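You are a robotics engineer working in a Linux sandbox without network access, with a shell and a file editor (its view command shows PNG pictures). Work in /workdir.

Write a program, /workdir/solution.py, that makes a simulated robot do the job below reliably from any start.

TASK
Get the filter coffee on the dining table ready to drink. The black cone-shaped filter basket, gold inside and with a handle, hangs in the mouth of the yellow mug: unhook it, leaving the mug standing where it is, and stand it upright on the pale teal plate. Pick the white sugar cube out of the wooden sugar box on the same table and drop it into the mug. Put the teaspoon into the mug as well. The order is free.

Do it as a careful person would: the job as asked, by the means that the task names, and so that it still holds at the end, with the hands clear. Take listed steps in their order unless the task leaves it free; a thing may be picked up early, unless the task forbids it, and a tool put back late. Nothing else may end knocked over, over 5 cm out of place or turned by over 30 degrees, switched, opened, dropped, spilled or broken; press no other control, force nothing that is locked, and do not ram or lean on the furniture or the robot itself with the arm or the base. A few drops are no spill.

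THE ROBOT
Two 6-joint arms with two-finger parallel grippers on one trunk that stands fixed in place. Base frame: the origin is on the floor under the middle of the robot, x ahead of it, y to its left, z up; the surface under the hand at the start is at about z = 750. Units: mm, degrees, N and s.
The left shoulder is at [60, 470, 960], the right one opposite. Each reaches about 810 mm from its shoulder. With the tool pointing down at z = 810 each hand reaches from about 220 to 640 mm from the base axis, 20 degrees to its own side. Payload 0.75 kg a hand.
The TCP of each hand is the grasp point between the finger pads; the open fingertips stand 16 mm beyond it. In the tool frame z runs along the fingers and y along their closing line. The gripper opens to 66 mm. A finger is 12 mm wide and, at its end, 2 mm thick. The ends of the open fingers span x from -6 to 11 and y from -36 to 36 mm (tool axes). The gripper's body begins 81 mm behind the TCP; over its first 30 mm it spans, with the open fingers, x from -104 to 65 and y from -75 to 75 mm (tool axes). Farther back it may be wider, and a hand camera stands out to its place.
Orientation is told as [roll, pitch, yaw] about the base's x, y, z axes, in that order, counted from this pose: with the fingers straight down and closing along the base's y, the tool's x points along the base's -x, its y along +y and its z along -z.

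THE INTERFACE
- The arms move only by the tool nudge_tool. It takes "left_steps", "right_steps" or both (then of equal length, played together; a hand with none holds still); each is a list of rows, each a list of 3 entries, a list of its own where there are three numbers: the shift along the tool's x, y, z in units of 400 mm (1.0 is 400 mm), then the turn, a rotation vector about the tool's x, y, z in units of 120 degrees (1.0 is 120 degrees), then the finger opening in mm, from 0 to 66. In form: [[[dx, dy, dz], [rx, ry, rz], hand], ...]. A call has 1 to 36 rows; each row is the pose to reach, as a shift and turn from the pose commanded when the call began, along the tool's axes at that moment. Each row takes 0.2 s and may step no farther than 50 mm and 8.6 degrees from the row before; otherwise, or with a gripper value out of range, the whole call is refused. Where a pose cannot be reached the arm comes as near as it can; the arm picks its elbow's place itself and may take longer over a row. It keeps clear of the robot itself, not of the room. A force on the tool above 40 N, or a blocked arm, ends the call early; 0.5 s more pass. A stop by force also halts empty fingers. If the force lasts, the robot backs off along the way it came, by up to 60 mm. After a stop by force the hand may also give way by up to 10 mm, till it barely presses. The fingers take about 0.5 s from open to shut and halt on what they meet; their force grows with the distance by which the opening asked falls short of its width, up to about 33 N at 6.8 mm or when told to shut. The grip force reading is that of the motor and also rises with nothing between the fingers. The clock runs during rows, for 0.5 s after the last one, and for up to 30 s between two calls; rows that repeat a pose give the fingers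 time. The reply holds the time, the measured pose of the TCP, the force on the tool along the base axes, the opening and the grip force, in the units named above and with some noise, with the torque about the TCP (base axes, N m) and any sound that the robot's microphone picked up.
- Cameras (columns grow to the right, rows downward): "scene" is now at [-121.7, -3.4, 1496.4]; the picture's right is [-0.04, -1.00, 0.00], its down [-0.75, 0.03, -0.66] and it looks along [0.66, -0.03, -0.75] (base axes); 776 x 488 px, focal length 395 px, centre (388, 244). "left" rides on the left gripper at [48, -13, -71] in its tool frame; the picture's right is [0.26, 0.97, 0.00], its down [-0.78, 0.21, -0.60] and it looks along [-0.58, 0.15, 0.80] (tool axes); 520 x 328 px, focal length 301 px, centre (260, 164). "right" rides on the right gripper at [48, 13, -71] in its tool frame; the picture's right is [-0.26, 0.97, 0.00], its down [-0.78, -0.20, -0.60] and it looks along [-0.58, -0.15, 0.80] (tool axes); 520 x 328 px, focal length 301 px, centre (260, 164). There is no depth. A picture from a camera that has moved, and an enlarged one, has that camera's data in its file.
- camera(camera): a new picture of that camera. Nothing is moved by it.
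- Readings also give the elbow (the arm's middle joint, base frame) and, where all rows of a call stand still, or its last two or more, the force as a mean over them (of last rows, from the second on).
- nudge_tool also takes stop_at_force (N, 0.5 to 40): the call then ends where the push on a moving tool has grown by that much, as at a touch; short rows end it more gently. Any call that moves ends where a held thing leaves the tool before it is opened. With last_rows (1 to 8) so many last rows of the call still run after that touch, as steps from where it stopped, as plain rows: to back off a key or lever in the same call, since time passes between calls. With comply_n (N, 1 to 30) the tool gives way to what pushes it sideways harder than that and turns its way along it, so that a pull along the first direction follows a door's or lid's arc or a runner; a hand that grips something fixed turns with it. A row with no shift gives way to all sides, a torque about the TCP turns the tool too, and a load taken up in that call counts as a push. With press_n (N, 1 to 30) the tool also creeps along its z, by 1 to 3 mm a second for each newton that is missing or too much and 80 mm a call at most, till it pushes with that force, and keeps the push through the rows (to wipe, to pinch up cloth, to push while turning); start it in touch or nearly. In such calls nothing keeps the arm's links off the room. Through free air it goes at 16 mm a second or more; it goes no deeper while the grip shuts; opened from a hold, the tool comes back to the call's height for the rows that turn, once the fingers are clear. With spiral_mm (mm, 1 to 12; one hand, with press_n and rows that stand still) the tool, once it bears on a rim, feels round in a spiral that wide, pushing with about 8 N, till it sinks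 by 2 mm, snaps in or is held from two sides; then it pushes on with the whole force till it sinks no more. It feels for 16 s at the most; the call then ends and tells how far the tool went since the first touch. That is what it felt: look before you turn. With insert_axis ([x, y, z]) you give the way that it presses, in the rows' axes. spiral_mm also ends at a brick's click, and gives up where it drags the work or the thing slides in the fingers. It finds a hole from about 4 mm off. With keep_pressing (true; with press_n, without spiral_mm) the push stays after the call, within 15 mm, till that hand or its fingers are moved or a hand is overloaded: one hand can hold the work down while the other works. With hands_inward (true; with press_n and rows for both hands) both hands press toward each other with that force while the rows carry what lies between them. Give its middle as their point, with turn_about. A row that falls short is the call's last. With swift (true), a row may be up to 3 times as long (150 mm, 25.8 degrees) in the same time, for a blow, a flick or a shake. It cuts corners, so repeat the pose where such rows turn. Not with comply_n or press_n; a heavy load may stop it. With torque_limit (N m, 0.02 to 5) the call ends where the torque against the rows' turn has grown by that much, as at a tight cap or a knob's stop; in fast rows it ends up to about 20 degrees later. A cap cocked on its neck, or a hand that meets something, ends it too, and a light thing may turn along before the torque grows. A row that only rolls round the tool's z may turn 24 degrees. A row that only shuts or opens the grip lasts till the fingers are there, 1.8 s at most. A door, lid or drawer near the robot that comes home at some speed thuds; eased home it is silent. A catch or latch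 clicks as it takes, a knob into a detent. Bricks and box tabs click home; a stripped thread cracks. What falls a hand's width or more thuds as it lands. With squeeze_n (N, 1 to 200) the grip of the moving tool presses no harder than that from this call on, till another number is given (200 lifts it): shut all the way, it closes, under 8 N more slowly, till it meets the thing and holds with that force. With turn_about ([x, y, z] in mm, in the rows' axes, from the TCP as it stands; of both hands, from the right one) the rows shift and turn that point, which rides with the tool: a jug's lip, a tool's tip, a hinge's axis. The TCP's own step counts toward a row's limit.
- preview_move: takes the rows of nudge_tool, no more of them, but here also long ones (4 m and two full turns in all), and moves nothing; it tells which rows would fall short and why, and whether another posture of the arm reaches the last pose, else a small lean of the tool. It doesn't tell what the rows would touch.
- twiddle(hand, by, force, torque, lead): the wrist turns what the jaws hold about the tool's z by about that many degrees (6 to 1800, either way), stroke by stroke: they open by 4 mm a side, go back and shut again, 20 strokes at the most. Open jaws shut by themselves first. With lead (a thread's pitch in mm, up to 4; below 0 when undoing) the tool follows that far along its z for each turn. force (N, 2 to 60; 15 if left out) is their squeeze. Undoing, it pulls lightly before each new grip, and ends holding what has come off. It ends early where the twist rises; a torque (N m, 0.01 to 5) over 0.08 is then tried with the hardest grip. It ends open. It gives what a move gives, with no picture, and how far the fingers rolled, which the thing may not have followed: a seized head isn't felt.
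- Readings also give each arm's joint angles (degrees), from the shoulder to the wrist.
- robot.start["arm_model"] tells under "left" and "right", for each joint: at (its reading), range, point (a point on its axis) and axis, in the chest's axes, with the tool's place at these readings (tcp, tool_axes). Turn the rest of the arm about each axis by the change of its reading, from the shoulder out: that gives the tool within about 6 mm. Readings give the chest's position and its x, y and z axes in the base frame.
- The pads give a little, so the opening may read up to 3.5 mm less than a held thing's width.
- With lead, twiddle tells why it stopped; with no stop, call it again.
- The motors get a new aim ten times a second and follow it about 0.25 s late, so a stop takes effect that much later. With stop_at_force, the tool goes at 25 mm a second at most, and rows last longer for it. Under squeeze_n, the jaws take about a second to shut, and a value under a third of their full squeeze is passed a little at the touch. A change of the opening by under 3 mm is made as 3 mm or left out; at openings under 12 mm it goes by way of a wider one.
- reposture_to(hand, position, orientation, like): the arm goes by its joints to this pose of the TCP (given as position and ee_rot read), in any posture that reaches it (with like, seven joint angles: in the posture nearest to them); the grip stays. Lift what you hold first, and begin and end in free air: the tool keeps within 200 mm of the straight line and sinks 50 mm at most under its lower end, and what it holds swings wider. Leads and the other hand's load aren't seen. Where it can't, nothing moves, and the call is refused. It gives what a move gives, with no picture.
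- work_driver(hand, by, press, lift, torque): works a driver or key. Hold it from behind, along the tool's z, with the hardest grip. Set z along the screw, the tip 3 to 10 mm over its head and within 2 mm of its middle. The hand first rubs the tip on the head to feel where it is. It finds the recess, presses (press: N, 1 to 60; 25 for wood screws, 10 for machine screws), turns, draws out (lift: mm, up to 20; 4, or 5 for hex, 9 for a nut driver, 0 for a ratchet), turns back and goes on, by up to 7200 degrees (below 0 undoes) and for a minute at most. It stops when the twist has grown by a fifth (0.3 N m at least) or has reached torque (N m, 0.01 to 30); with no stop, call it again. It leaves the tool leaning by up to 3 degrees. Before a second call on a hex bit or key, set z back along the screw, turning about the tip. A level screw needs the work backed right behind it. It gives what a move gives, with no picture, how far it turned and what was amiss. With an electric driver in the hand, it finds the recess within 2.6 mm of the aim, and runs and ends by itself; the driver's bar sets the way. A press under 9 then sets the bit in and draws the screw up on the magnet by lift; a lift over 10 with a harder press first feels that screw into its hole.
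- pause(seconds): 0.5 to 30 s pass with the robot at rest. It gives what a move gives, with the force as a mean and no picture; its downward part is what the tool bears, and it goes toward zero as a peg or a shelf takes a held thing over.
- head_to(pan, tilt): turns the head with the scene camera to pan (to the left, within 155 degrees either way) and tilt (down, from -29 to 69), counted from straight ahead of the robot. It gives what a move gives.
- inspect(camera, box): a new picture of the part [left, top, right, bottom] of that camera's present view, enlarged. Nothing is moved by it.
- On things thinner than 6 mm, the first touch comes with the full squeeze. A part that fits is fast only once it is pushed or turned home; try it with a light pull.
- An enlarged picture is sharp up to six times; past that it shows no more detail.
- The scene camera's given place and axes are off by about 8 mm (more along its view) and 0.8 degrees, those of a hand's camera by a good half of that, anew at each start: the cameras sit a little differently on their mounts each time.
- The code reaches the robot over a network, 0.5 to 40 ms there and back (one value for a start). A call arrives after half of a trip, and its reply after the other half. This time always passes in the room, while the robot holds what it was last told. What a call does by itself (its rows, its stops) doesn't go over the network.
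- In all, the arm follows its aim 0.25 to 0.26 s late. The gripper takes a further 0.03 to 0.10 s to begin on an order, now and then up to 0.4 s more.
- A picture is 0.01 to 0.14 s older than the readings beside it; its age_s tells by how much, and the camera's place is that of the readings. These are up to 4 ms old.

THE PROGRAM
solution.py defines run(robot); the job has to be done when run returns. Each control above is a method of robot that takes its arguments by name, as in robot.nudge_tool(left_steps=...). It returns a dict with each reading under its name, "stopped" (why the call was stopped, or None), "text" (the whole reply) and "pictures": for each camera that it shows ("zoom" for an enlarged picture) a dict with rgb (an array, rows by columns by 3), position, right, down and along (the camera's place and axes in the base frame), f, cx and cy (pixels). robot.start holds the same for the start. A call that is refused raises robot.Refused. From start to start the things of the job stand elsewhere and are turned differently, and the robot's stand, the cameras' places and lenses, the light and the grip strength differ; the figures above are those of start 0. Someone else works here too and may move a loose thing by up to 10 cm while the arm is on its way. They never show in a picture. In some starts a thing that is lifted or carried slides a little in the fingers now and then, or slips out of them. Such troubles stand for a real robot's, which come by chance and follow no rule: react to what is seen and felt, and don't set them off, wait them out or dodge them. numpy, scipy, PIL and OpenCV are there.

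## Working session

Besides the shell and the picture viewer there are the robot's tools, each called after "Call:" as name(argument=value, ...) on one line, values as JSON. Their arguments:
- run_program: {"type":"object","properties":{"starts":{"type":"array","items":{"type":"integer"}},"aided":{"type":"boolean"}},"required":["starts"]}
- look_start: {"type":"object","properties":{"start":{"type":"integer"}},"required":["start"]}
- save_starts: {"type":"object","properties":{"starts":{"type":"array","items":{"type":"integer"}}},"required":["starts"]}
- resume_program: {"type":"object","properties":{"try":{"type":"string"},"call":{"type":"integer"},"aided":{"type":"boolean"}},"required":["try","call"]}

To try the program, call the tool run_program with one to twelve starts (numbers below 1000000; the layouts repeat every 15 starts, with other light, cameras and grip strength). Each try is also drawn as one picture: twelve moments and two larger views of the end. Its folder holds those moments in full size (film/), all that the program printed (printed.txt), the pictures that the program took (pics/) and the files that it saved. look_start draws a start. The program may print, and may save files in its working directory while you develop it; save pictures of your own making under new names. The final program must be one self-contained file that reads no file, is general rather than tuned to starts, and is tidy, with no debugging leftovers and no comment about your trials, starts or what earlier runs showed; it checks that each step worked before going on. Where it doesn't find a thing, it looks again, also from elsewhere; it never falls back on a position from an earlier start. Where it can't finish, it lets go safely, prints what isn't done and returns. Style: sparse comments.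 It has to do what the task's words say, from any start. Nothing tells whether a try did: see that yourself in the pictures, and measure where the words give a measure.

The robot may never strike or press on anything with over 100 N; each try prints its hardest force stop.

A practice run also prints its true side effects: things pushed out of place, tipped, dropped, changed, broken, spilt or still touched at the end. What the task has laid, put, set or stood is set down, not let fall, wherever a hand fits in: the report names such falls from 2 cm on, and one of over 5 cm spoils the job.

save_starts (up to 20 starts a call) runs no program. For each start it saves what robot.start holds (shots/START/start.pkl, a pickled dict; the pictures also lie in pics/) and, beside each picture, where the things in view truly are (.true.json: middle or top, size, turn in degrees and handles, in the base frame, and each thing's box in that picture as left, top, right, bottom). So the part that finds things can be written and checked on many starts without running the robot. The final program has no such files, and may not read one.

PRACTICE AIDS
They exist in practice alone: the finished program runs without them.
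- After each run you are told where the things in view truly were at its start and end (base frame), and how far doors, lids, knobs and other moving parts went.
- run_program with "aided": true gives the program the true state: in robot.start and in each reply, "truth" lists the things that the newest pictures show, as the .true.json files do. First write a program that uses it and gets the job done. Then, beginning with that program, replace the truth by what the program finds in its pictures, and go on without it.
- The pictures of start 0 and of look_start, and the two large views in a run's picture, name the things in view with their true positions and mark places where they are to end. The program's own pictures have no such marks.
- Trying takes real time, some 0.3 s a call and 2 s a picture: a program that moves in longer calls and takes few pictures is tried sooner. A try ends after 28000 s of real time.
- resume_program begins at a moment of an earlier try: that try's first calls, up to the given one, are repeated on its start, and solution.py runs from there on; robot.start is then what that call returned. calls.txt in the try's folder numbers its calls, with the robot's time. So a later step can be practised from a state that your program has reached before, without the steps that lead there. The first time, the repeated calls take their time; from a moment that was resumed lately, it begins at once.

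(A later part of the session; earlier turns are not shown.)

Call:
run_program(starts=[1], aided=true)

```text
start 1: the program ran to its end; ended at 101 s after 123 calls; force stops 0; side effects: none; picture: runs/005_start1/film.png
truly, at the start (base frame, mm): filter basket middle [524.0, -30.0, 882.0], turned 0.0 degrees; teal plate middle [399.0, 262.0, 758.0], turned 176.0 degrees; sugar cube middle [590.0, 140.0, 762.0], turned 0.0 degrees; yellow mug middle [525.0, -30.0, 796.0], turned 0.0 degrees; teaspoon middle [440.0, -180.0, 753.0], turned 90.0 degrees; wooden sugar box middle [605.0, 140.0, 777.0], turned 0.0 degrees
truly, at the end (base frame, mm): filter basket middle [407.0, 262.0, 796.0], turned 11.0 degrees; teal plate middle [399.0, 262.0, 758.0], turned 176.0 degrees; yellow mug middle [527.0, -36.0, 796.0], turned -8.0 degrees; teaspoon middle [516.0, -29.0, 808.0], turned -117.0 degrees
 [-8.9, -6.3, 12.5] gap 39.4 0.0
  #96 t77.1 r 1 [438.5, -227.1, 762.4] [0.1, 28.1, -89.9] F [-10.8, -8.7, 17.4] gap 38.6 0.0
  #99 t78.2 r 2 [442.4, -226.8, 762.1] [0.8, 28.3, -90.1] F [-5.7, -5.0, 11.1] gap 10.5 32.4
      * teaspoon [444.0, -179.0, 754.0] yaw 92.0 tilt 0 [750.0, 757.0]
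  #101 t79.5 r 4 [434.7, -228.1, 780.5] [-1.7, 27.2, -90.9] F [9.2, 3.3, -9.4] gap 10.9 33.2
      * teaspoon [435.0, -181.0, 771.0] yaw 92.0 tilt 3 [767.0, 776.0]
  #104 t81.3 r 6 [433.8, -226.6, 897.3] [-2.2, 27.0, -91.1] F [-2.3, -1.2, -9.5] gap 10.9 32.8
      * teaspoon [433.0, -180.0, 888.0] yaw 93.0 tilt 3 [883.0, 893.0]
slack -9.2837581780385 8.081751960809179 [-0.1 -0.1 -1. ]
  #105 t86.8 r 25 [441.8, -102.2, 961.9] [-1.7, -50.0, 45.0] F [9.0, 8.8, -1.7] gap 10.5 32.8
      * teaspoon [449.0, -109.0, 910.0] yaw -124.0 tilt 78 [845.0, 975.0]
  #107 t88.2 r 4 [522.4, -21.0, 960.6] [-1.8, -50.9, 45.7] F [-14.3, -14.6, -2.5] gap 10.5 33.7
      * teaspoon [531.0, -27.0, 909.0] yaw -123.0 tilt 79 [844.0, 975.0]
  #108 t88.9 r 1 [525.3, -16.7, 971.8] [-0.8, -51.3, 44.8] F [-15.8, -15.5, -1.8] gap 10.5 33.0
      * teaspoon [533.0, -22.0, 920.0] yaw -126.0 tilt 79 [855.0, 986.0]
  #109 t89.6 r 1 [525.6, -15.1, 972.2] [0.0, -52.0, 44.2] F [5.9, 6.3, 4.9] gap 10.5 32.9
      * teaspoon [534.0, -20.0, 921.0] yaw -128.0 tilt 80 [856.0, 986.0]
  #110 t90.3 r 1 [523.7, -16.8, 966.0] [0.0, -51.6, 44.2] F [9.5, 9.2, 2.7] gap 10.5 32.8
      * teaspoon [532.0, -22.0, 915.0] yaw -128.0 tilt 80 [849.0, 980.0]
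  #111 t91.0 r 1 [522.4, -17.5, 964.3] [0.0, -51.1, 44.3] F [0.7, 2.3, -3.5] gap 10.5 33.5
      * teaspoon [530.0, -23.0, 913.0] yaw -129.0 tilt 79 [848.0, 978.0]
  #114 t93.6 r 10 [513.2, -31.4, 870.8] [-1.3, -52.0, 45.3] F [2.0, 4.1, 7.3] gap 10.5 32.7
      * teaspoon [521.0, -37.0, 820.0] yaw -124.0 tilt 79 [754.0, 885.0]
  #117 t95.5 r 2 [513.4, -31.3, 871.1] [-1.0, -52.2, 45.0] F [3.1, 3.8, 0.6] gap 39.8 0.1
      * teaspoon [513.0, -24.0, 808.0] yaw -110.0 tilt 55 [752.0, 865.0]
  #119 t96.9 r 4 [473.6, -71.7, 886.0] [-1.5, -49.4, 45.4] F [12.3, 13.6, -5.9] gap 39.8 0.0
      * sugar cube [534.0, -36.0, 764.0] yaw -14.0 tilt 90 [756.0, 772.0]
      * yellow mug [527.0, -36.0, 796.0] yaw -8.0 tilt 0 [750.0, 842.0]
      * teaspoon [516.0, -29.0, 808.0] yaw -117.0 tilt 55 [752.0, 865.0]
  #120 t98.0 r 2 [472.8, -73.3, 886.1] [-1.5, -49.5, 45.4] F [11.5, 13.9, -6.8] gap 65.5 0.0
  #122 t100.9 r 12 [335.2, -398.9, 1085.3] [-0.9, 1.1, 0.1] F [-0.7, 0.8, -8.5] gap 65.5 0.1
```

```bash
cd /workdir; head -n 125 runs/005_start1/printed.txt | cut -c1-130; ls runs/005_start1/pics/*.png | xargs -n1 basename | tr '\n' ' '
```

```text
  #1 t1.7 l 6 [339.0, 398.5, 1094.4] [-0.1, 0.6, 0.0] F [13.1, -4.1, 6.0] gap 65.9 0.1
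  #2 t4.0 r 9 [334.9, -402.6, 1093.2] [-0.5, 0.3, -0.2] F [-9.0, -2.3, -10.4] gap 65.9 0.0
slack 35.16135972426304 37.50505810089862 (549.9855950160987, (9.646208969549415, 47.16135972426304, -41.05718160441642))
  #4 t7.0 l 12 [477.5, 57.0, 993.3] [-13.5, -29.0, -6.1] F [-14.2, 14.8, -4.0] gap 65.9 0.1
  #6 t7.9 l 2 [496.3, 41.3, 954.8] [-13.6, -29.0, -6.1] F [-15.7, 16.3, -2.0] gap 65.9 0.1
  #7 t8.6 l 1 [501.9, 37.8, 955.0] [-13.9, -29.5, -5.9] F [-17.9, 18.2, -4.0] gap 65.9 0.0
  #8 t9.3 l 1 [501.8, 37.9, 954.5] [-13.9, -29.4, -6.0] F [5.7, -7.6, 6.3] gap 65.9 0.1
  #9 t10.1 l 1 [500.5, 39.5, 949.8] [-13.5, -29.1, -6.2] F [9.7, -10.4, 4.6] gap 65.9 0.1
  #10 t10.8 l 1 [499.7, 40.5, 949.2] [-13.2, -28.8, -6.3] F [-5.6, 6.1, -5.3] gap 65.9 0.1
  #12 t12.3 l 5 [517.0, 26.9, 917.6] [-13.6, -29.0, -6.0] F [-16.7, 17.3, -0.7] gap 65.9 0.1
  #13 t13.0 l 1 [520.6, 25.8, 917.3] [-13.7, -29.3, -6.0] F [-16.2, 16.5, -1.4] gap 65.9 0.0
  #16 t14.4 l 2 [522.9, 25.2, 918.1] [-13.9, -29.6, -5.9] F [-5.5, 4.9, 2.1] gap 3.9 33.2
      * filter basket [522.0, -31.0, 884.0] yaw -4.0 tilt 2 [841.0, 927.0]
  #19 t15.9 l 5 [520.9, 27.1, 930.5] [-12.5, -28.1, -6.7] F [-9.5, 7.5, -8.5] gap 3.9 33.2
      * filter basket [519.0, -28.0, 895.0] yaw -4.0 tilt 1 [854.0, 936.0]
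  #21 t19.3 l 13 [391.5, 317.0, 938.5] [-13.3, -28.1, 9.8] F [13.0, -8.3, -1.9] gap 3.9 33.3
      * filter basket [406.0, 264.0, 903.0] yaw 12.0 tilt 0 [862.0, 944.0]
  #23 t21.2 l 7 [395.2, 317.6, 853.6] [-14.6, -29.9, 11.3] F [1.1, -2.3, 3.4] gap 3.9 33.2
      * filter basket [410.0, 264.0, 819.0] yaw 13.0 tilt 2 [776.0, 862.0]
  #24 t21.9 l 1 [391.1, 318.8, 847.5] [-14.2, -29.6, 10.4] F [-0.3, -1.8, 3.2] gap 3.9 32.7
      * filter basket [405.0, 265.0, 813.0] yaw 12.0 tilt 1 [770.0, 855.0]
  #26 t22.7 l 1 [391.3, 318.8, 844.2] [-14.1, -29.6, 10.4] F [0.0, 0.3, 3.9] gap 3.9 32.4
      * filter basket [405.0, 265.0, 809.0] yaw 12.0 tilt 1 [767.0, 851.0]
  #27 t23.4 l 1 [391.7, 318.2, 841.3] [-14.1, -29.6, 10.5] F [1.4, -1.6, 2.5] gap 3.9 32.1
      * filter basket [405.0, 265.0, 806.0] yaw 12.0 tilt 1 [764.0, 848.0]
  #29 t24.1 l 1 [391.9, 317.6, 838.6] [-14.2, -29.6, 10.4] F [0.9, -2.0, 1.7] gap 3.9 33.4
      * filter basket [405.0, 264.0, 803.0] yaw 12.0 tilt 1 [761.0, 845.0]
  #30 t24.8 l 1 [392.2, 317.6, 835.4] [-14.2, -29.6, 10.4] F [1.3, -0.7, 1.7] gap 3.9 33.5
      * filter basket [405.0, 264.0, 800.0] yaw 12.0 tilt 1 [758.0, 842.0]
  #31 t25.5 l 1 [392.0, 317.6, 833.2] [-14.3, -29.7, 10.6] F [1.1, -1.2, 1.5] gap 3.9 33.2
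      * filter basket [405.0, 264.0, 797.0] yaw 12.0 tilt 1 [756.0, 839.0]
  #33 t26.3 l 1 [393.0, 317.4, 831.9] [-14.5, -29.9, 10.8] F [-4.6, 2.3, 5.3] gap 3.9 33.1
  #34 t27.0 l 1 [394.3, 316.6, 831.8] [-14.9, -30.3, 10.9] F [-5.4, 4.5, 8.0] gap 3.9 33.3
  #35 t27.7 l 1 [395.8, 315.6, 831.7] [-15.3, -30.7, 11.1] F [-7.6, 6.9, 10.5] gap 3.9 33.5
      * filter basket [407.0, 262.0, 796.0] yaw 11.0 tilt 0 [755.0, 837.0]
  #37 t29.7 l 2 [395.5, 315.8, 831.5] [-15.3, -30.5, 11.3] F [0.1, -0.6, -0.4] gap 39.8 0.0
  #39 t31.2 l 4 [360.3, 327.5, 864.9] [-13.4, -28.6, 10.0] F [12.8, -3.6, -7.0] gap 39.8 0.0
  #40 t32.3 l 3 [354.4, 330.0, 918.8] [-12.8, -27.9, 9.9] F [0.7, 1.7, -12.3] gap 39.8 0.0
slack 36.95877996416834 44.30289306199165
  #42 t34.7 l 8 [539.4, 142.4, 900.2] [-0.3, -22.1, 0.5] F [-18.7, 15.3, -1.9] gap 39.8 0.0
  #44 t35.6 l 2 [558.6, 140.0, 845.0] [-0.1, -21.5, 0.2] F [-18.8, 13.6, 2.9] gap 39.8 0.0
  #45 t36.3 l 1 [563.8, 139.6, 841.0] [0.0, -21.9, 0.0] F [-15.3, 10.3, 2.4] gap 39.8 0.0
  #46 t37.0 l 1 [564.8, 139.5, 841.1] [0.0, -22.1, 0.0] F [-7.5, 5.2, 3.4] gap 39.8 0.1
  #47 t37.8 l 1 [563.0, 140.7, 837.2] [0.1, -22.0, 0.1] F [10.5, -8.4, 3.0] gap 39.8 0.0
  #48 t38.5 l 1 [562.7, 140.9, 836.9] [0.2, -22.0, 0.1] F [12.3, -8.1, -1.2] gap 39.8 0.1
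  #50 t39.8 l 4 [579.5, 139.9, 797.3] [0.1, -21.5, 0.0] F [-19.6, 14.8, 3.9] gap 39.8 0.1
  #51 t40.5 l 1 [581.5, 139.2, 795.7] [-0.1, -21.7, 0.0] F [-21.7, 15.0, 4.7] gap 39.8 0.1
  #53 t41.6 l 3 [586.6, 139.0, 778.6] [0.0, -21.5, 0.1] F [-20.5, 14.4, 6.0] gap 39.8 0.1
  #54 t42.3 l 1 [589.4, 139.0, 777.8] [0.0, -22.1, -0.1] F [-8.7, 4.4, 5.1] gap 39.8 0.0
  #55 t43.2 l 1 [590.4, 138.8, 777.9] [-0.2, -22.4, 0.0] F [2.0, -2.5, 4.9] gap 39.8 0.1
  #56 t43.9 l 1 [589.0, 139.8, 774.6] [-0.1, -22.3, -0.1] F [3.3, -3.3, 3.9] gap 39.8 0.2
  #57 t44.6 l 1 [587.4, 140.9, 774.3] [0.2, -21.6, 0.0] F [-17.7, 12.1, 3.1] gap 39.8 0.0
  #59 t45.7 l 2 [587.9, 141.2, 774.2] [0.1, -21.7, 0.1] F [4.8, -4.8, 3.3] gap 14.8 33.0
  #61 t47.1 l 4 [582.3, 146.6, 815.3] [1.7, -19.7, -0.5] F [-2.5, 1.0, -8.7] gap 14.8 32.8
      * sugar cube [583.0, 146.0, 803.0] yaw 0.0 tilt 2 [796.0, 809.0]
  #62 t48.2 l 3 [584.8, 145.1, 876.4] [1.7, -19.7, -0.3] F [-2.2, 1.9, -7.7] gap 14.8 32.8
      * sugar cube [586.0, 145.0, 864.0] yaw 0.0 tilt 2 [857.0, 870.0]
  #64 t50.3 l 8 [508.0, -22.9, 886.4] [0.3, -40.8, -47.6] F [10.5, -12.3, 0.3] gap 14.8 32.8
      * sugar cube [512.0, -27.0, 877.0] yaw -47.0 tilt 20 [868.0, 885.0]
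  #65 t51.1 l 1 [505.5, -25.7, 886.5] [0.0, -41.0, -47.8] F [14.8, -15.7, -0.9] gap 14.8 33.1
      * sugar cube [510.0, -30.0, 877.0] yaw -47.0 tilt 20 [869.0, 885.0]
  #66 t51.8 l 1 [503.7, -26.9, 886.4] [-0.3, -40.9, -48.3] F [13.8, -16.5, -5.3] gap 14.8 32.9
      * sugar cube [508.0, -32.0, 877.0] yaw -48.0 tilt 20 [869.0, 885.0]
  #67 t52.6 l 1 [507.0, -25.3, 896.2] [0.3, -41.8, -48.5] F [17.0, -19.3, -4.3] gap 14.8 32.6
      * sugar cube [511.0, -30.0, 887.0] yaw -48.0 tilt 21 [878.0, 895.0]
  #68 t53.3 l 1 [506.4, -24.1, 896.0] [0.2, -41.7, -48.2] F [19.4, -21.8, -3.7] gap 14.8 33.4
  #71 t55.0 l 6 [508.7, -25.9, 858.6] [-0.1, -42.7, -47.8] F [3.8, -4.2, 6.2] gap 14.8 32.8
      * sugar cube [513.0, -30.0, 849.0] yaw -47.0 tilt 22 [841.0, 858.0]
  #73 t56.6 l 2 [507.8, -25.6, 857.9] [-0.3, -42.4, -47.7] F [-7.5, 7.6, -0.7] gap 29.6 0.0
      * sugar cube [532.0, -29.0, 764.0] yaw -8.0 tilt 90 [756.0, 772.0]
  #74 t57.7 l 3 [504.1, -20.5, 880.8] [0.1, -39.3, -48.0] F [-0.5, 1.9, -8.6] gap 29.6 0.1
  #75 t58.8 l 2 [504.5, -19.7, 881.5] [0.5, -39.1, -48.3] F [-0.7, 1.5, -9.3] gap 65.9 0.0
  #76 t59.9 l 3 [467.2, 20.8, 890.4] [0.4, -39.9, -48.1] F [16.1, -16.2, -3.6] gap 65.9 0.1
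  #78 t63.1 l 13 [336.7, 398.2, 1088.4] [-0.2, 1.2, 0.0] F [-0.8, -0.5, -8.6] gap 65.9 0.1
slack 25.46164840738038 (408.70509934227505, (45.92935633362501, 37.46164840738038, 74.62133739034205))
  #79 t66.4 r 14 [441.8, -231.1, 874.2] [0.4, 26.9, -89.1] F [-4.7, -3.0, 4.0] gap 40.2 0.0
  #81 t67.3 r 2 [443.5, -229.5, 816.5] [0.5, 27.2, -89.2] F [3.6, 2.1, 4.5] gap 40.2 0.1
  #83 t68.5 r 3 [442.2, -230.0, 781.3] [0.5, 27.2, -89.3] F [4.5, 1.9, 4.9] gap 40.2 0.2
  #84 t69.2 r 1 [441.8, -228.9, 778.1] [0.1, 27.5, -90.0] F [3.7, 0.8, 4.5] gap 40.2 0.1
  #85 t69.9 r 1 [439.9, -226.8, 777.3] [0.1, 27.9, -90.1] F [4.5, 1.1, 3.5] gap 40.2 0.0
  #86 t70.6 r 1 [438.7, -227.1, 776.6] [-0.1, 27.9, -90.2] F [5.6, 2.0, 3.0] gap 40.2 0.0
  #87 t71.3 r 1 [438.0, -227.6, 776.2] [-0.3, 27.7, -90.4] F [-3.9, -2.7, 1.8] gap 40.2 0.0
  #89 t72.0 r 1 [438.1, -227.5, 776.2] [-0.2, 27.7, -90.2] F [-6.0, -3.3, 5.0] gap 40.2 0.2
  #90 t72.8 r 1 [438.2, -226.9, 775.0] [0.0, 27.9, -89.9] F [-2.2, -1.5, 5.5] gap 40.2 0.0
  #91 t73.5 r 1 [438.1, -227.0, 772.1] [-0.1, 27.9, -90.1] F [-4.4, -1.9, 5.7] gap 40.2 0.0
  #92 t74.2 r 1 [437.4, -227.4, 768.3] [-0.3, 27.8, -90.1] F [-6.8, -3.1, 5.6] gap 40.2 0.1
  #93 t74.9 r 1 [437.9, -227.1, 765.5] [-0.2, 27.8, -90.2] F [-5.0, -3.2, 5.0] gap 40.2 0.0
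  #94 t75.6 r 1 [437.8, -227.2, 762.6] [-0.2, 27.8, -90.2] F [-7.4, -4.5, 8.0] gap 39.8 0.1
  #95 t76.3 r 1 [438.3, -227.0, 762.4] [0.0, 27.9, -90.0] F [-8.9, -6.3, 12.5] gap 39.4 0.0
  #96 t77.1 r 1 [438.5, -227.1, 762.4] [0.1, 28.1, -89.9] F [-10.8, -8.7, 17.4] gap 38.6 0.0
  #99 t78.2 r 2 [442.4, -226.8, 762.1] [0.8, 28.3, -90.1] F [-5.7, -5.0, 11.1] gap 10.5 32.4
      * teaspoon [444.0, -179.0, 754.0] yaw 92.0 tilt 0 [750.0, 757.0]
  #101 t79.5 r 4 [434.7, -228.1, 780.5] [-1.7, 27.2, -90.9] F [9.2, 3.3, -9.4] gap 10.9 33.2
      * teaspoon [435.0, -181.0, 771.0] yaw 92.0 tilt 3 [767.0, 776.0]
  #104 t81.3 r 6 [433.8, -226.6, 897.3] [-2.2, 27.0, -91.1] F [-2.3, -1.2, -9.5] gap 10.9 32.8
      * teaspoon [433.0, -180.0, 888.0] yaw 93.0 tilt 3 [883.0, 893.0]
slack -9.2837581780385 8.081751960809179 [-0.1 -0.1 -1. ]
  #105 t86.8 r 25 [441.8, -102.2, 961.9] [-1.7, -50.0, 45.0] F [9.0, 8.8, -1.7] gap 10.5 32.8
      * teaspoon [449.0, -109.0, 910.0] yaw -124.0 tilt 78 [845.0, 975.0]
  #107 t88.2 r 4 [522.4, -21.0, 960.6] [-1.8, -50.9, 45.7] F [-14.3, -14.6, -2.5] gap 10.5 33.7
      * teaspoon [531.0, -27.0, 909.0] yaw -123.0 tilt 79 [844.0, 975.0]
  #108 t88.9 r 1 [525.3, -16.7, 971.8] [-0.8, -51.3, 44.8] F [-15.8, -15.5, -1.8] gap 10.5 33.0
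      * teaspoon [533.0, -22.0, 920.0] yaw -126.0 tilt 79 [855.0, 986.0]
  #109 t89.6 r 1 [525.6, -15.1, 972.2] [0.0, -52.0, 44.2] F [5.9, 6.3, 4.9] gap 10.5 32.9
      * teaspoon [534.0, -20.0, 921.0] yaw -128.0 tilt 80 [856.0, 986.0]
  #110 t90.3 r 1 [523.7, -16.8, 966.0] [0.0, -51.6, 44.2] F [9.5, 9.2, 2.7] gap 10.5 32.8
      * teaspoon [532.0, -22.0, 915.0] yaw -128.0 tilt 80 [849.0, 980.0]
  #111 t91.0 r 1 [522.4, -17.5, 964.3] [0.0, -51.1, 44.3] F [0.7, 2.3, -3.5] gap 10.5 33.5
      * teaspoon [530.0, -23.0, 913.0] yaw -129.0 tilt 79 [848.0, 978.0]
  #114 t93.6 r 10 [513.2, -31.4, 870.8] [-1.3, -52.0, 45.3] F [2.0, 4.1, 7.3] gap 10.5 32.7
      * teaspoon [521.0, -37.0, 820.0] yaw -124.0 tilt 79 [754.0, 885.0]
  #117 t95.5 r 2 [513.4, -31.3, 871.1] [-1.0, -52.2, 45.0] F [3.1, 3.8, 0.6] gap 39.8 0.1
      * teaspoon [513.0, -24.0, 808.0] yaw -110.0 tilt 55 [752.0, 865.0]
  #119 t96.9 r 4 [473.6, -71.7, 886.0] [-1.5, -49.4, 45.4] F [12.3, 13.6, -5.9] gap 39.8 0.0
      * sugar cube [534.0, -36.0, 764.0] yaw -14.0 tilt 90 [756.0, 772.0]
      * yellow mug [527.0, -36.0, 796.0] yaw -8.0 tilt 0 [750.0, 842.0]
      * teaspoon [516.0, -29.0, 808.0] yaw -117.0 tilt 55 [752.0, 865.0]
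  #120 t98.0 r 2 [472.8, -73.3, 886.1] [-1.5, -49.5, 45.4] F [11.5, 13.9, -6.8] gap 65.5 0.0
  #122 t100.9 r 12 [335.2, -398.9, 1085.3] [-0.9, 1.1, 0.1] F [-0.7, 0.8, -8.5] gap 65.5 0.1
000_left.png 000_right.png 000_scene.png 003_scene.png 005_left.png 012_left.png 015_left.png 016_zoom.png 019_left.png 020_zoom.png 022_zoom.png 024_zoom.png 028_zoom.png 031_zoom.png 035_zoom.png 040_zoom.png 042_zoom.png 046_zoom.png 048_left.png 055_left.png 058_left.png 065_left.png 067_left.png 071_left.png 078_left.png 079_zoom.png 081_zoom.png 087_left.png 091_right.png 093_right.png 099_right.png 110_right.png 111_zoom.png 113_right.png 115_right.png 116_zoom.png 120_zoom.png 126_zoom.png 127_right.png 130_zoom.png 131_right.png 133_zoom.png 136_right.png 139_zoom.png 
```

View /workdir/runs/005_start1/film.png

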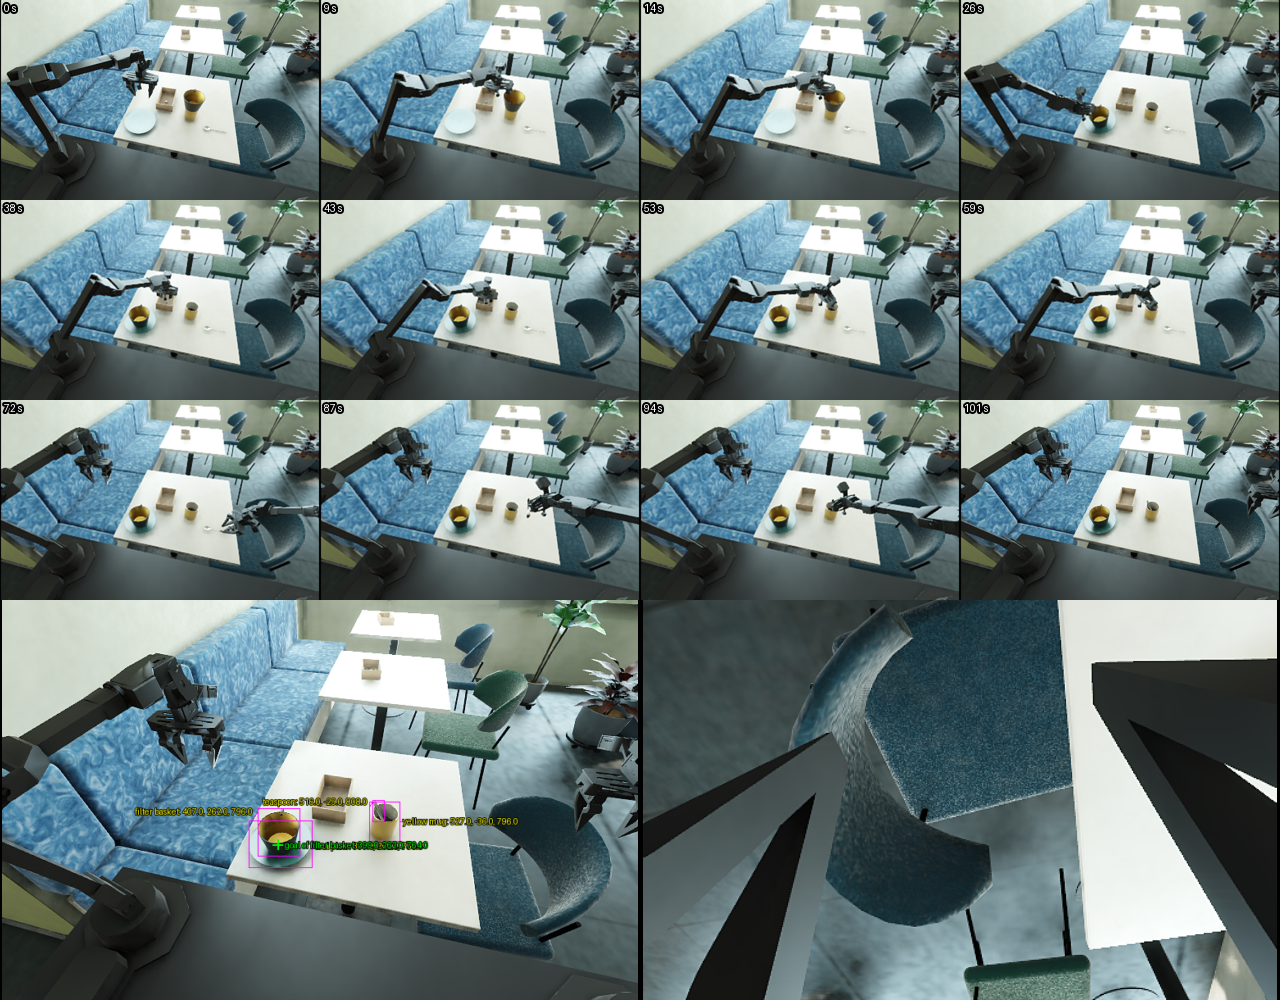

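```bash
cd /workdir; ls; ls w runs; cat w/p1_math.py w/p2_arm.py
```

```text
pics
runs
shots
solution.py
start0
w
runs:
002_start0
003_start0
003_start1
003_start6
004_start0
004_start1
004_start6
005_start1

w:
a.png
b.png
base.py
dev.py
e1.py
errs.pkl
fing.py
fing2.py
fing3.py
fitbox.py
m0.png
m1.png
m2.png
m3.png
mont.py
p1_math.py
p2_arm.py
t1.py
t1b.py
t2.py
t3.py
t4.py
t5.py
t6.py
vis.py
"""Lifts the filter basket off the mug onto the plate, then puts sugar cube and teaspoon into the mug.

Lengths are in mm, angles in degrees, places in the base frame.
"""
import itertools

import cv2
import numpy as np
from scipy.optimize import least_squares
from scipy.spatial.transform import Rotation

UP = np.array([0.0, 0.0, 1.0])
DOWNWARD = np.diag([-1.0, 1.0, -1.0])
TIP = np.array([5.0, 0.0, 16.0])
UPPER_ARM, FOREARM, WRIST_TO_TCP = 305.9, 300.0, 200.0


def unit(v):
    v = np.asarray(v, float)
    return v / np.maximum(np.linalg.norm(v, axis=-1, keepdims=True), 1e-9)


def norm(v):
    return float(np.linalg.norm(v))


def turn(vector):
    return cv2.Rodrigues(np.radians(np.asarray(vector, float)))[0]


def turn_vector(matrix):
    return np.degrees(Rotation.from_matrix(matrix).as_rotvec())


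def heading(angle):
    return np.array([np.cos(np.radians(angle)), np.sin(np.radians(angle)), 0.0])


def bearing(v):
    return float(np.degrees(np.arctan2(v[1], v[0])))


def angle_about(a, b, axis):
    return float(np.degrees(np.arctan2(np.cross(a, b) @ axis, a @ b)))


def wrap(angle, period=360):
    return (angle + period / 2) % period - period / 2


def limit(v, most):
    return v * min(1.0, most / max(norm(v), 1e-9))


def axes(along, closing):
    z = unit(along)
    y = unit(closing - z * (closing @ z))
    return np.c_[np.cross(y, z), y, z]


def leaning(yaw, tilt):
    """Tool axes with the fingers leaning from straight down toward the heading yaw."""
    return turn(UP * yaw) @ turn([0, -tilt, 0]) @ DOWNWARD


class Arm:
    """Moves the middle of the fingertips to true poses, allowing for the errors of the readings."""

    def __init__(self, robot, side):
        self.robot, self.side = robot, side
        self.sign = 1 if side == "left" else -1
        self.shoulder = np.array([60.0, 470.0 * self.sign, 960.0])
        self.error = np.zeros(6)  # shift of the tips, offsets of the three wrist joints
        self.error_info = np.diag(1 / np.array([4.0, 4, 4, 3.5, 3.5, 3.5]) ** 2)
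        self.mount = None
        self.note(robot.start)
        self.aim_p, self.aim_R, self.aim_gap = self.p.copy(), self.R.copy(), min(66.0, self.gap)

    def note(self, reply):
        self.p = np.array(reply[self.side + "_position"], float)
        self.R = Rotation.from_euler("xyz", reply[self.side + "_ee_rot"], degrees=True).as_matrix() @ DOWNWARD
        self.gap = reply[self.side + "_finger_gap"]
        self.force = np.array(reply[self.side + "_ft_force"], float)

    def posture(self, p, R):
        """Distance of the wrist from the shoulder, wrist joint angles and wrist joint axes."""
        z = R[:, 2]
        span = p - WRIST_TO_TCP * z - self.shoulder
        stretch = norm(span)
        hinge = unit([-span[1], span[0], 0.0])
        rise = np.arccos(np.clip((FOREARM**2 + stretch**2 - UPPER_ARM**2) / (2 * FOREARM * stretch), -1, 1))
        forearm = turn(hinge * np.degrees(rise)) @ span / stretch
        bend = unit(np.cross(forearm, z))
        angles = (angle_about(hinge, bend, forearm), angle_about(forearm, z, bend), angle_about(bend, R[:, 1], z))
        return stretch, angles, np.c_[forearm, bend, z]

    def slack(self, tip, R):
        """How far a pose is inside the arm's limits, in mm or degrees; negative outside."""
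        stretch, (twist, bend, roll), _ = self.posture(tip - R @ TIP, R)
        return min(598 - stretch, stretch - 190, 85 - abs(twist), bend - 12, 120 - bend, 166 - abs(roll))

    def true_pose(self, error=None):
        error = self.error if error is None else error
        return self.p + self.R @ TIP + error[:3], turn(self.posture(self.p, self.R)[2] @ error[3:]) @ self.R

    def reading_for(self, tip, R):
        read = R
        for _ in range(3):
            p = tip - self.error[:3] - read @ TIP
            read = turn(-self.posture(p, read)[2] @ self.error[3:]) @ R
        return tip - self.error[:3] - read @ TIP, read

    def between(self, start, end, step, swing):
        """Poses along a straight line, turning the way that the wrist's roll allows."""
        (p0, R0), (p1, R1) = start, end
        whole = turn_vector(R1 @ R0.T)
        roll0, roll1 = self.posture(p0, R0)[1][2], self.posture(p1, R1)[1][2]
        if abs(roll1 - roll0) > 100:
            n = int(max(np.ceil(norm(p1 - p0) / step), np.ceil((abs(roll1 - roll0) + 60) / swing)))
            poses = []
            for t in np.arange(1, n + 1) / n:
                p, z = p0 + t * (p1 - p0), unit(R0[:, 2] * (1 - t) + R1[:, 2] * t)
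                bend = self.posture(p, np.c_[z, z, z])[2][:, 1]
                poses.append((p, axes(z, bend) @ turn(UP * (roll0 + t * (roll1 - roll0)))))
            return poses
        n = int(max(1, np.ceil(norm(p1 - p0) / step), np.ceil(norm(whole) / swing)))
        return [(p0 + t * (p1 - p0), turn(t * whole) @ R0) for t in np.arange(1, n + 1) / n]

    def play(self, poses, gap=None, **options):
        """Runs through poses given as readings; tells whether the arm got there."""
        self.aim_gap = self.aim_gap if gap is None else float(gap)
        fine, at = [], (self.aim_p, self.aim_R)
        for pose in poses:
            fine += self.between(at, pose, 45, 8)
            at = pose
        for first in range(0, len(fine), 36):
            part = fine[first:first + 36]
            rows = [[(self.aim_R.T @ (p - self.aim_p) / 400).tolist(),
                     (turn_vector(self.aim_R.T @ R) / 120).tolist(), self.aim_gap] for p, R in part]
            reply = self.robot.nudge_tool(**{self.side + "_steps": rows}, **options)
            self.note(reply)
            self.aim_p, self.aim_R = part[-1]
            if reply["stopped"] or "out of reach" in reply["text"]:
                self.aim_p, self.aim_R = self.p.copy(), self.R.copy()
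                return False
        return True

    def move(self, *stations, gap=None, step=35, swing=7, **options):
        poses, at = [], (self.aim_p, self.aim_R)
        for tip, R in stations:
            poses += self.between(at, self.reading_for(tip, R), step, swing)
            at = poses[-1]
        return self.play(poses, gap, **options)

    def shift(self, by, step=20, **options):
        return self.play(self.between((self.aim_p, self.aim_R), (self.aim_p + by, self.aim_R), step, 8), **options)

    def settle(self, tip, R, within=1.2, tries=4, weights=(1, 1, 1)):
        """Moves the aim on until the soft joints have brought the tips to the place."""
        for _ in range(tries):
            now, now_R = self.true_pose()
            miss, askew = (tip - now) * weights, turn_vector(R @ now_R.T)
            if norm(miss) < within and norm(askew) < 2:
                break
            aim_R = turn(limit(askew, 4) * 0.6) @ self.aim_R
            if not self.play([(self.aim_p + limit(miss, 15) + (self.aim_R - aim_R) @ TIP, aim_R)]):
                break
        return norm((tip - self.true_pose()[0]) * weights)

    def grip(self, gap, **options):
        self.play([(self.aim_p, self.aim_R)] * 2, gap, **options)
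        return self.gap
```

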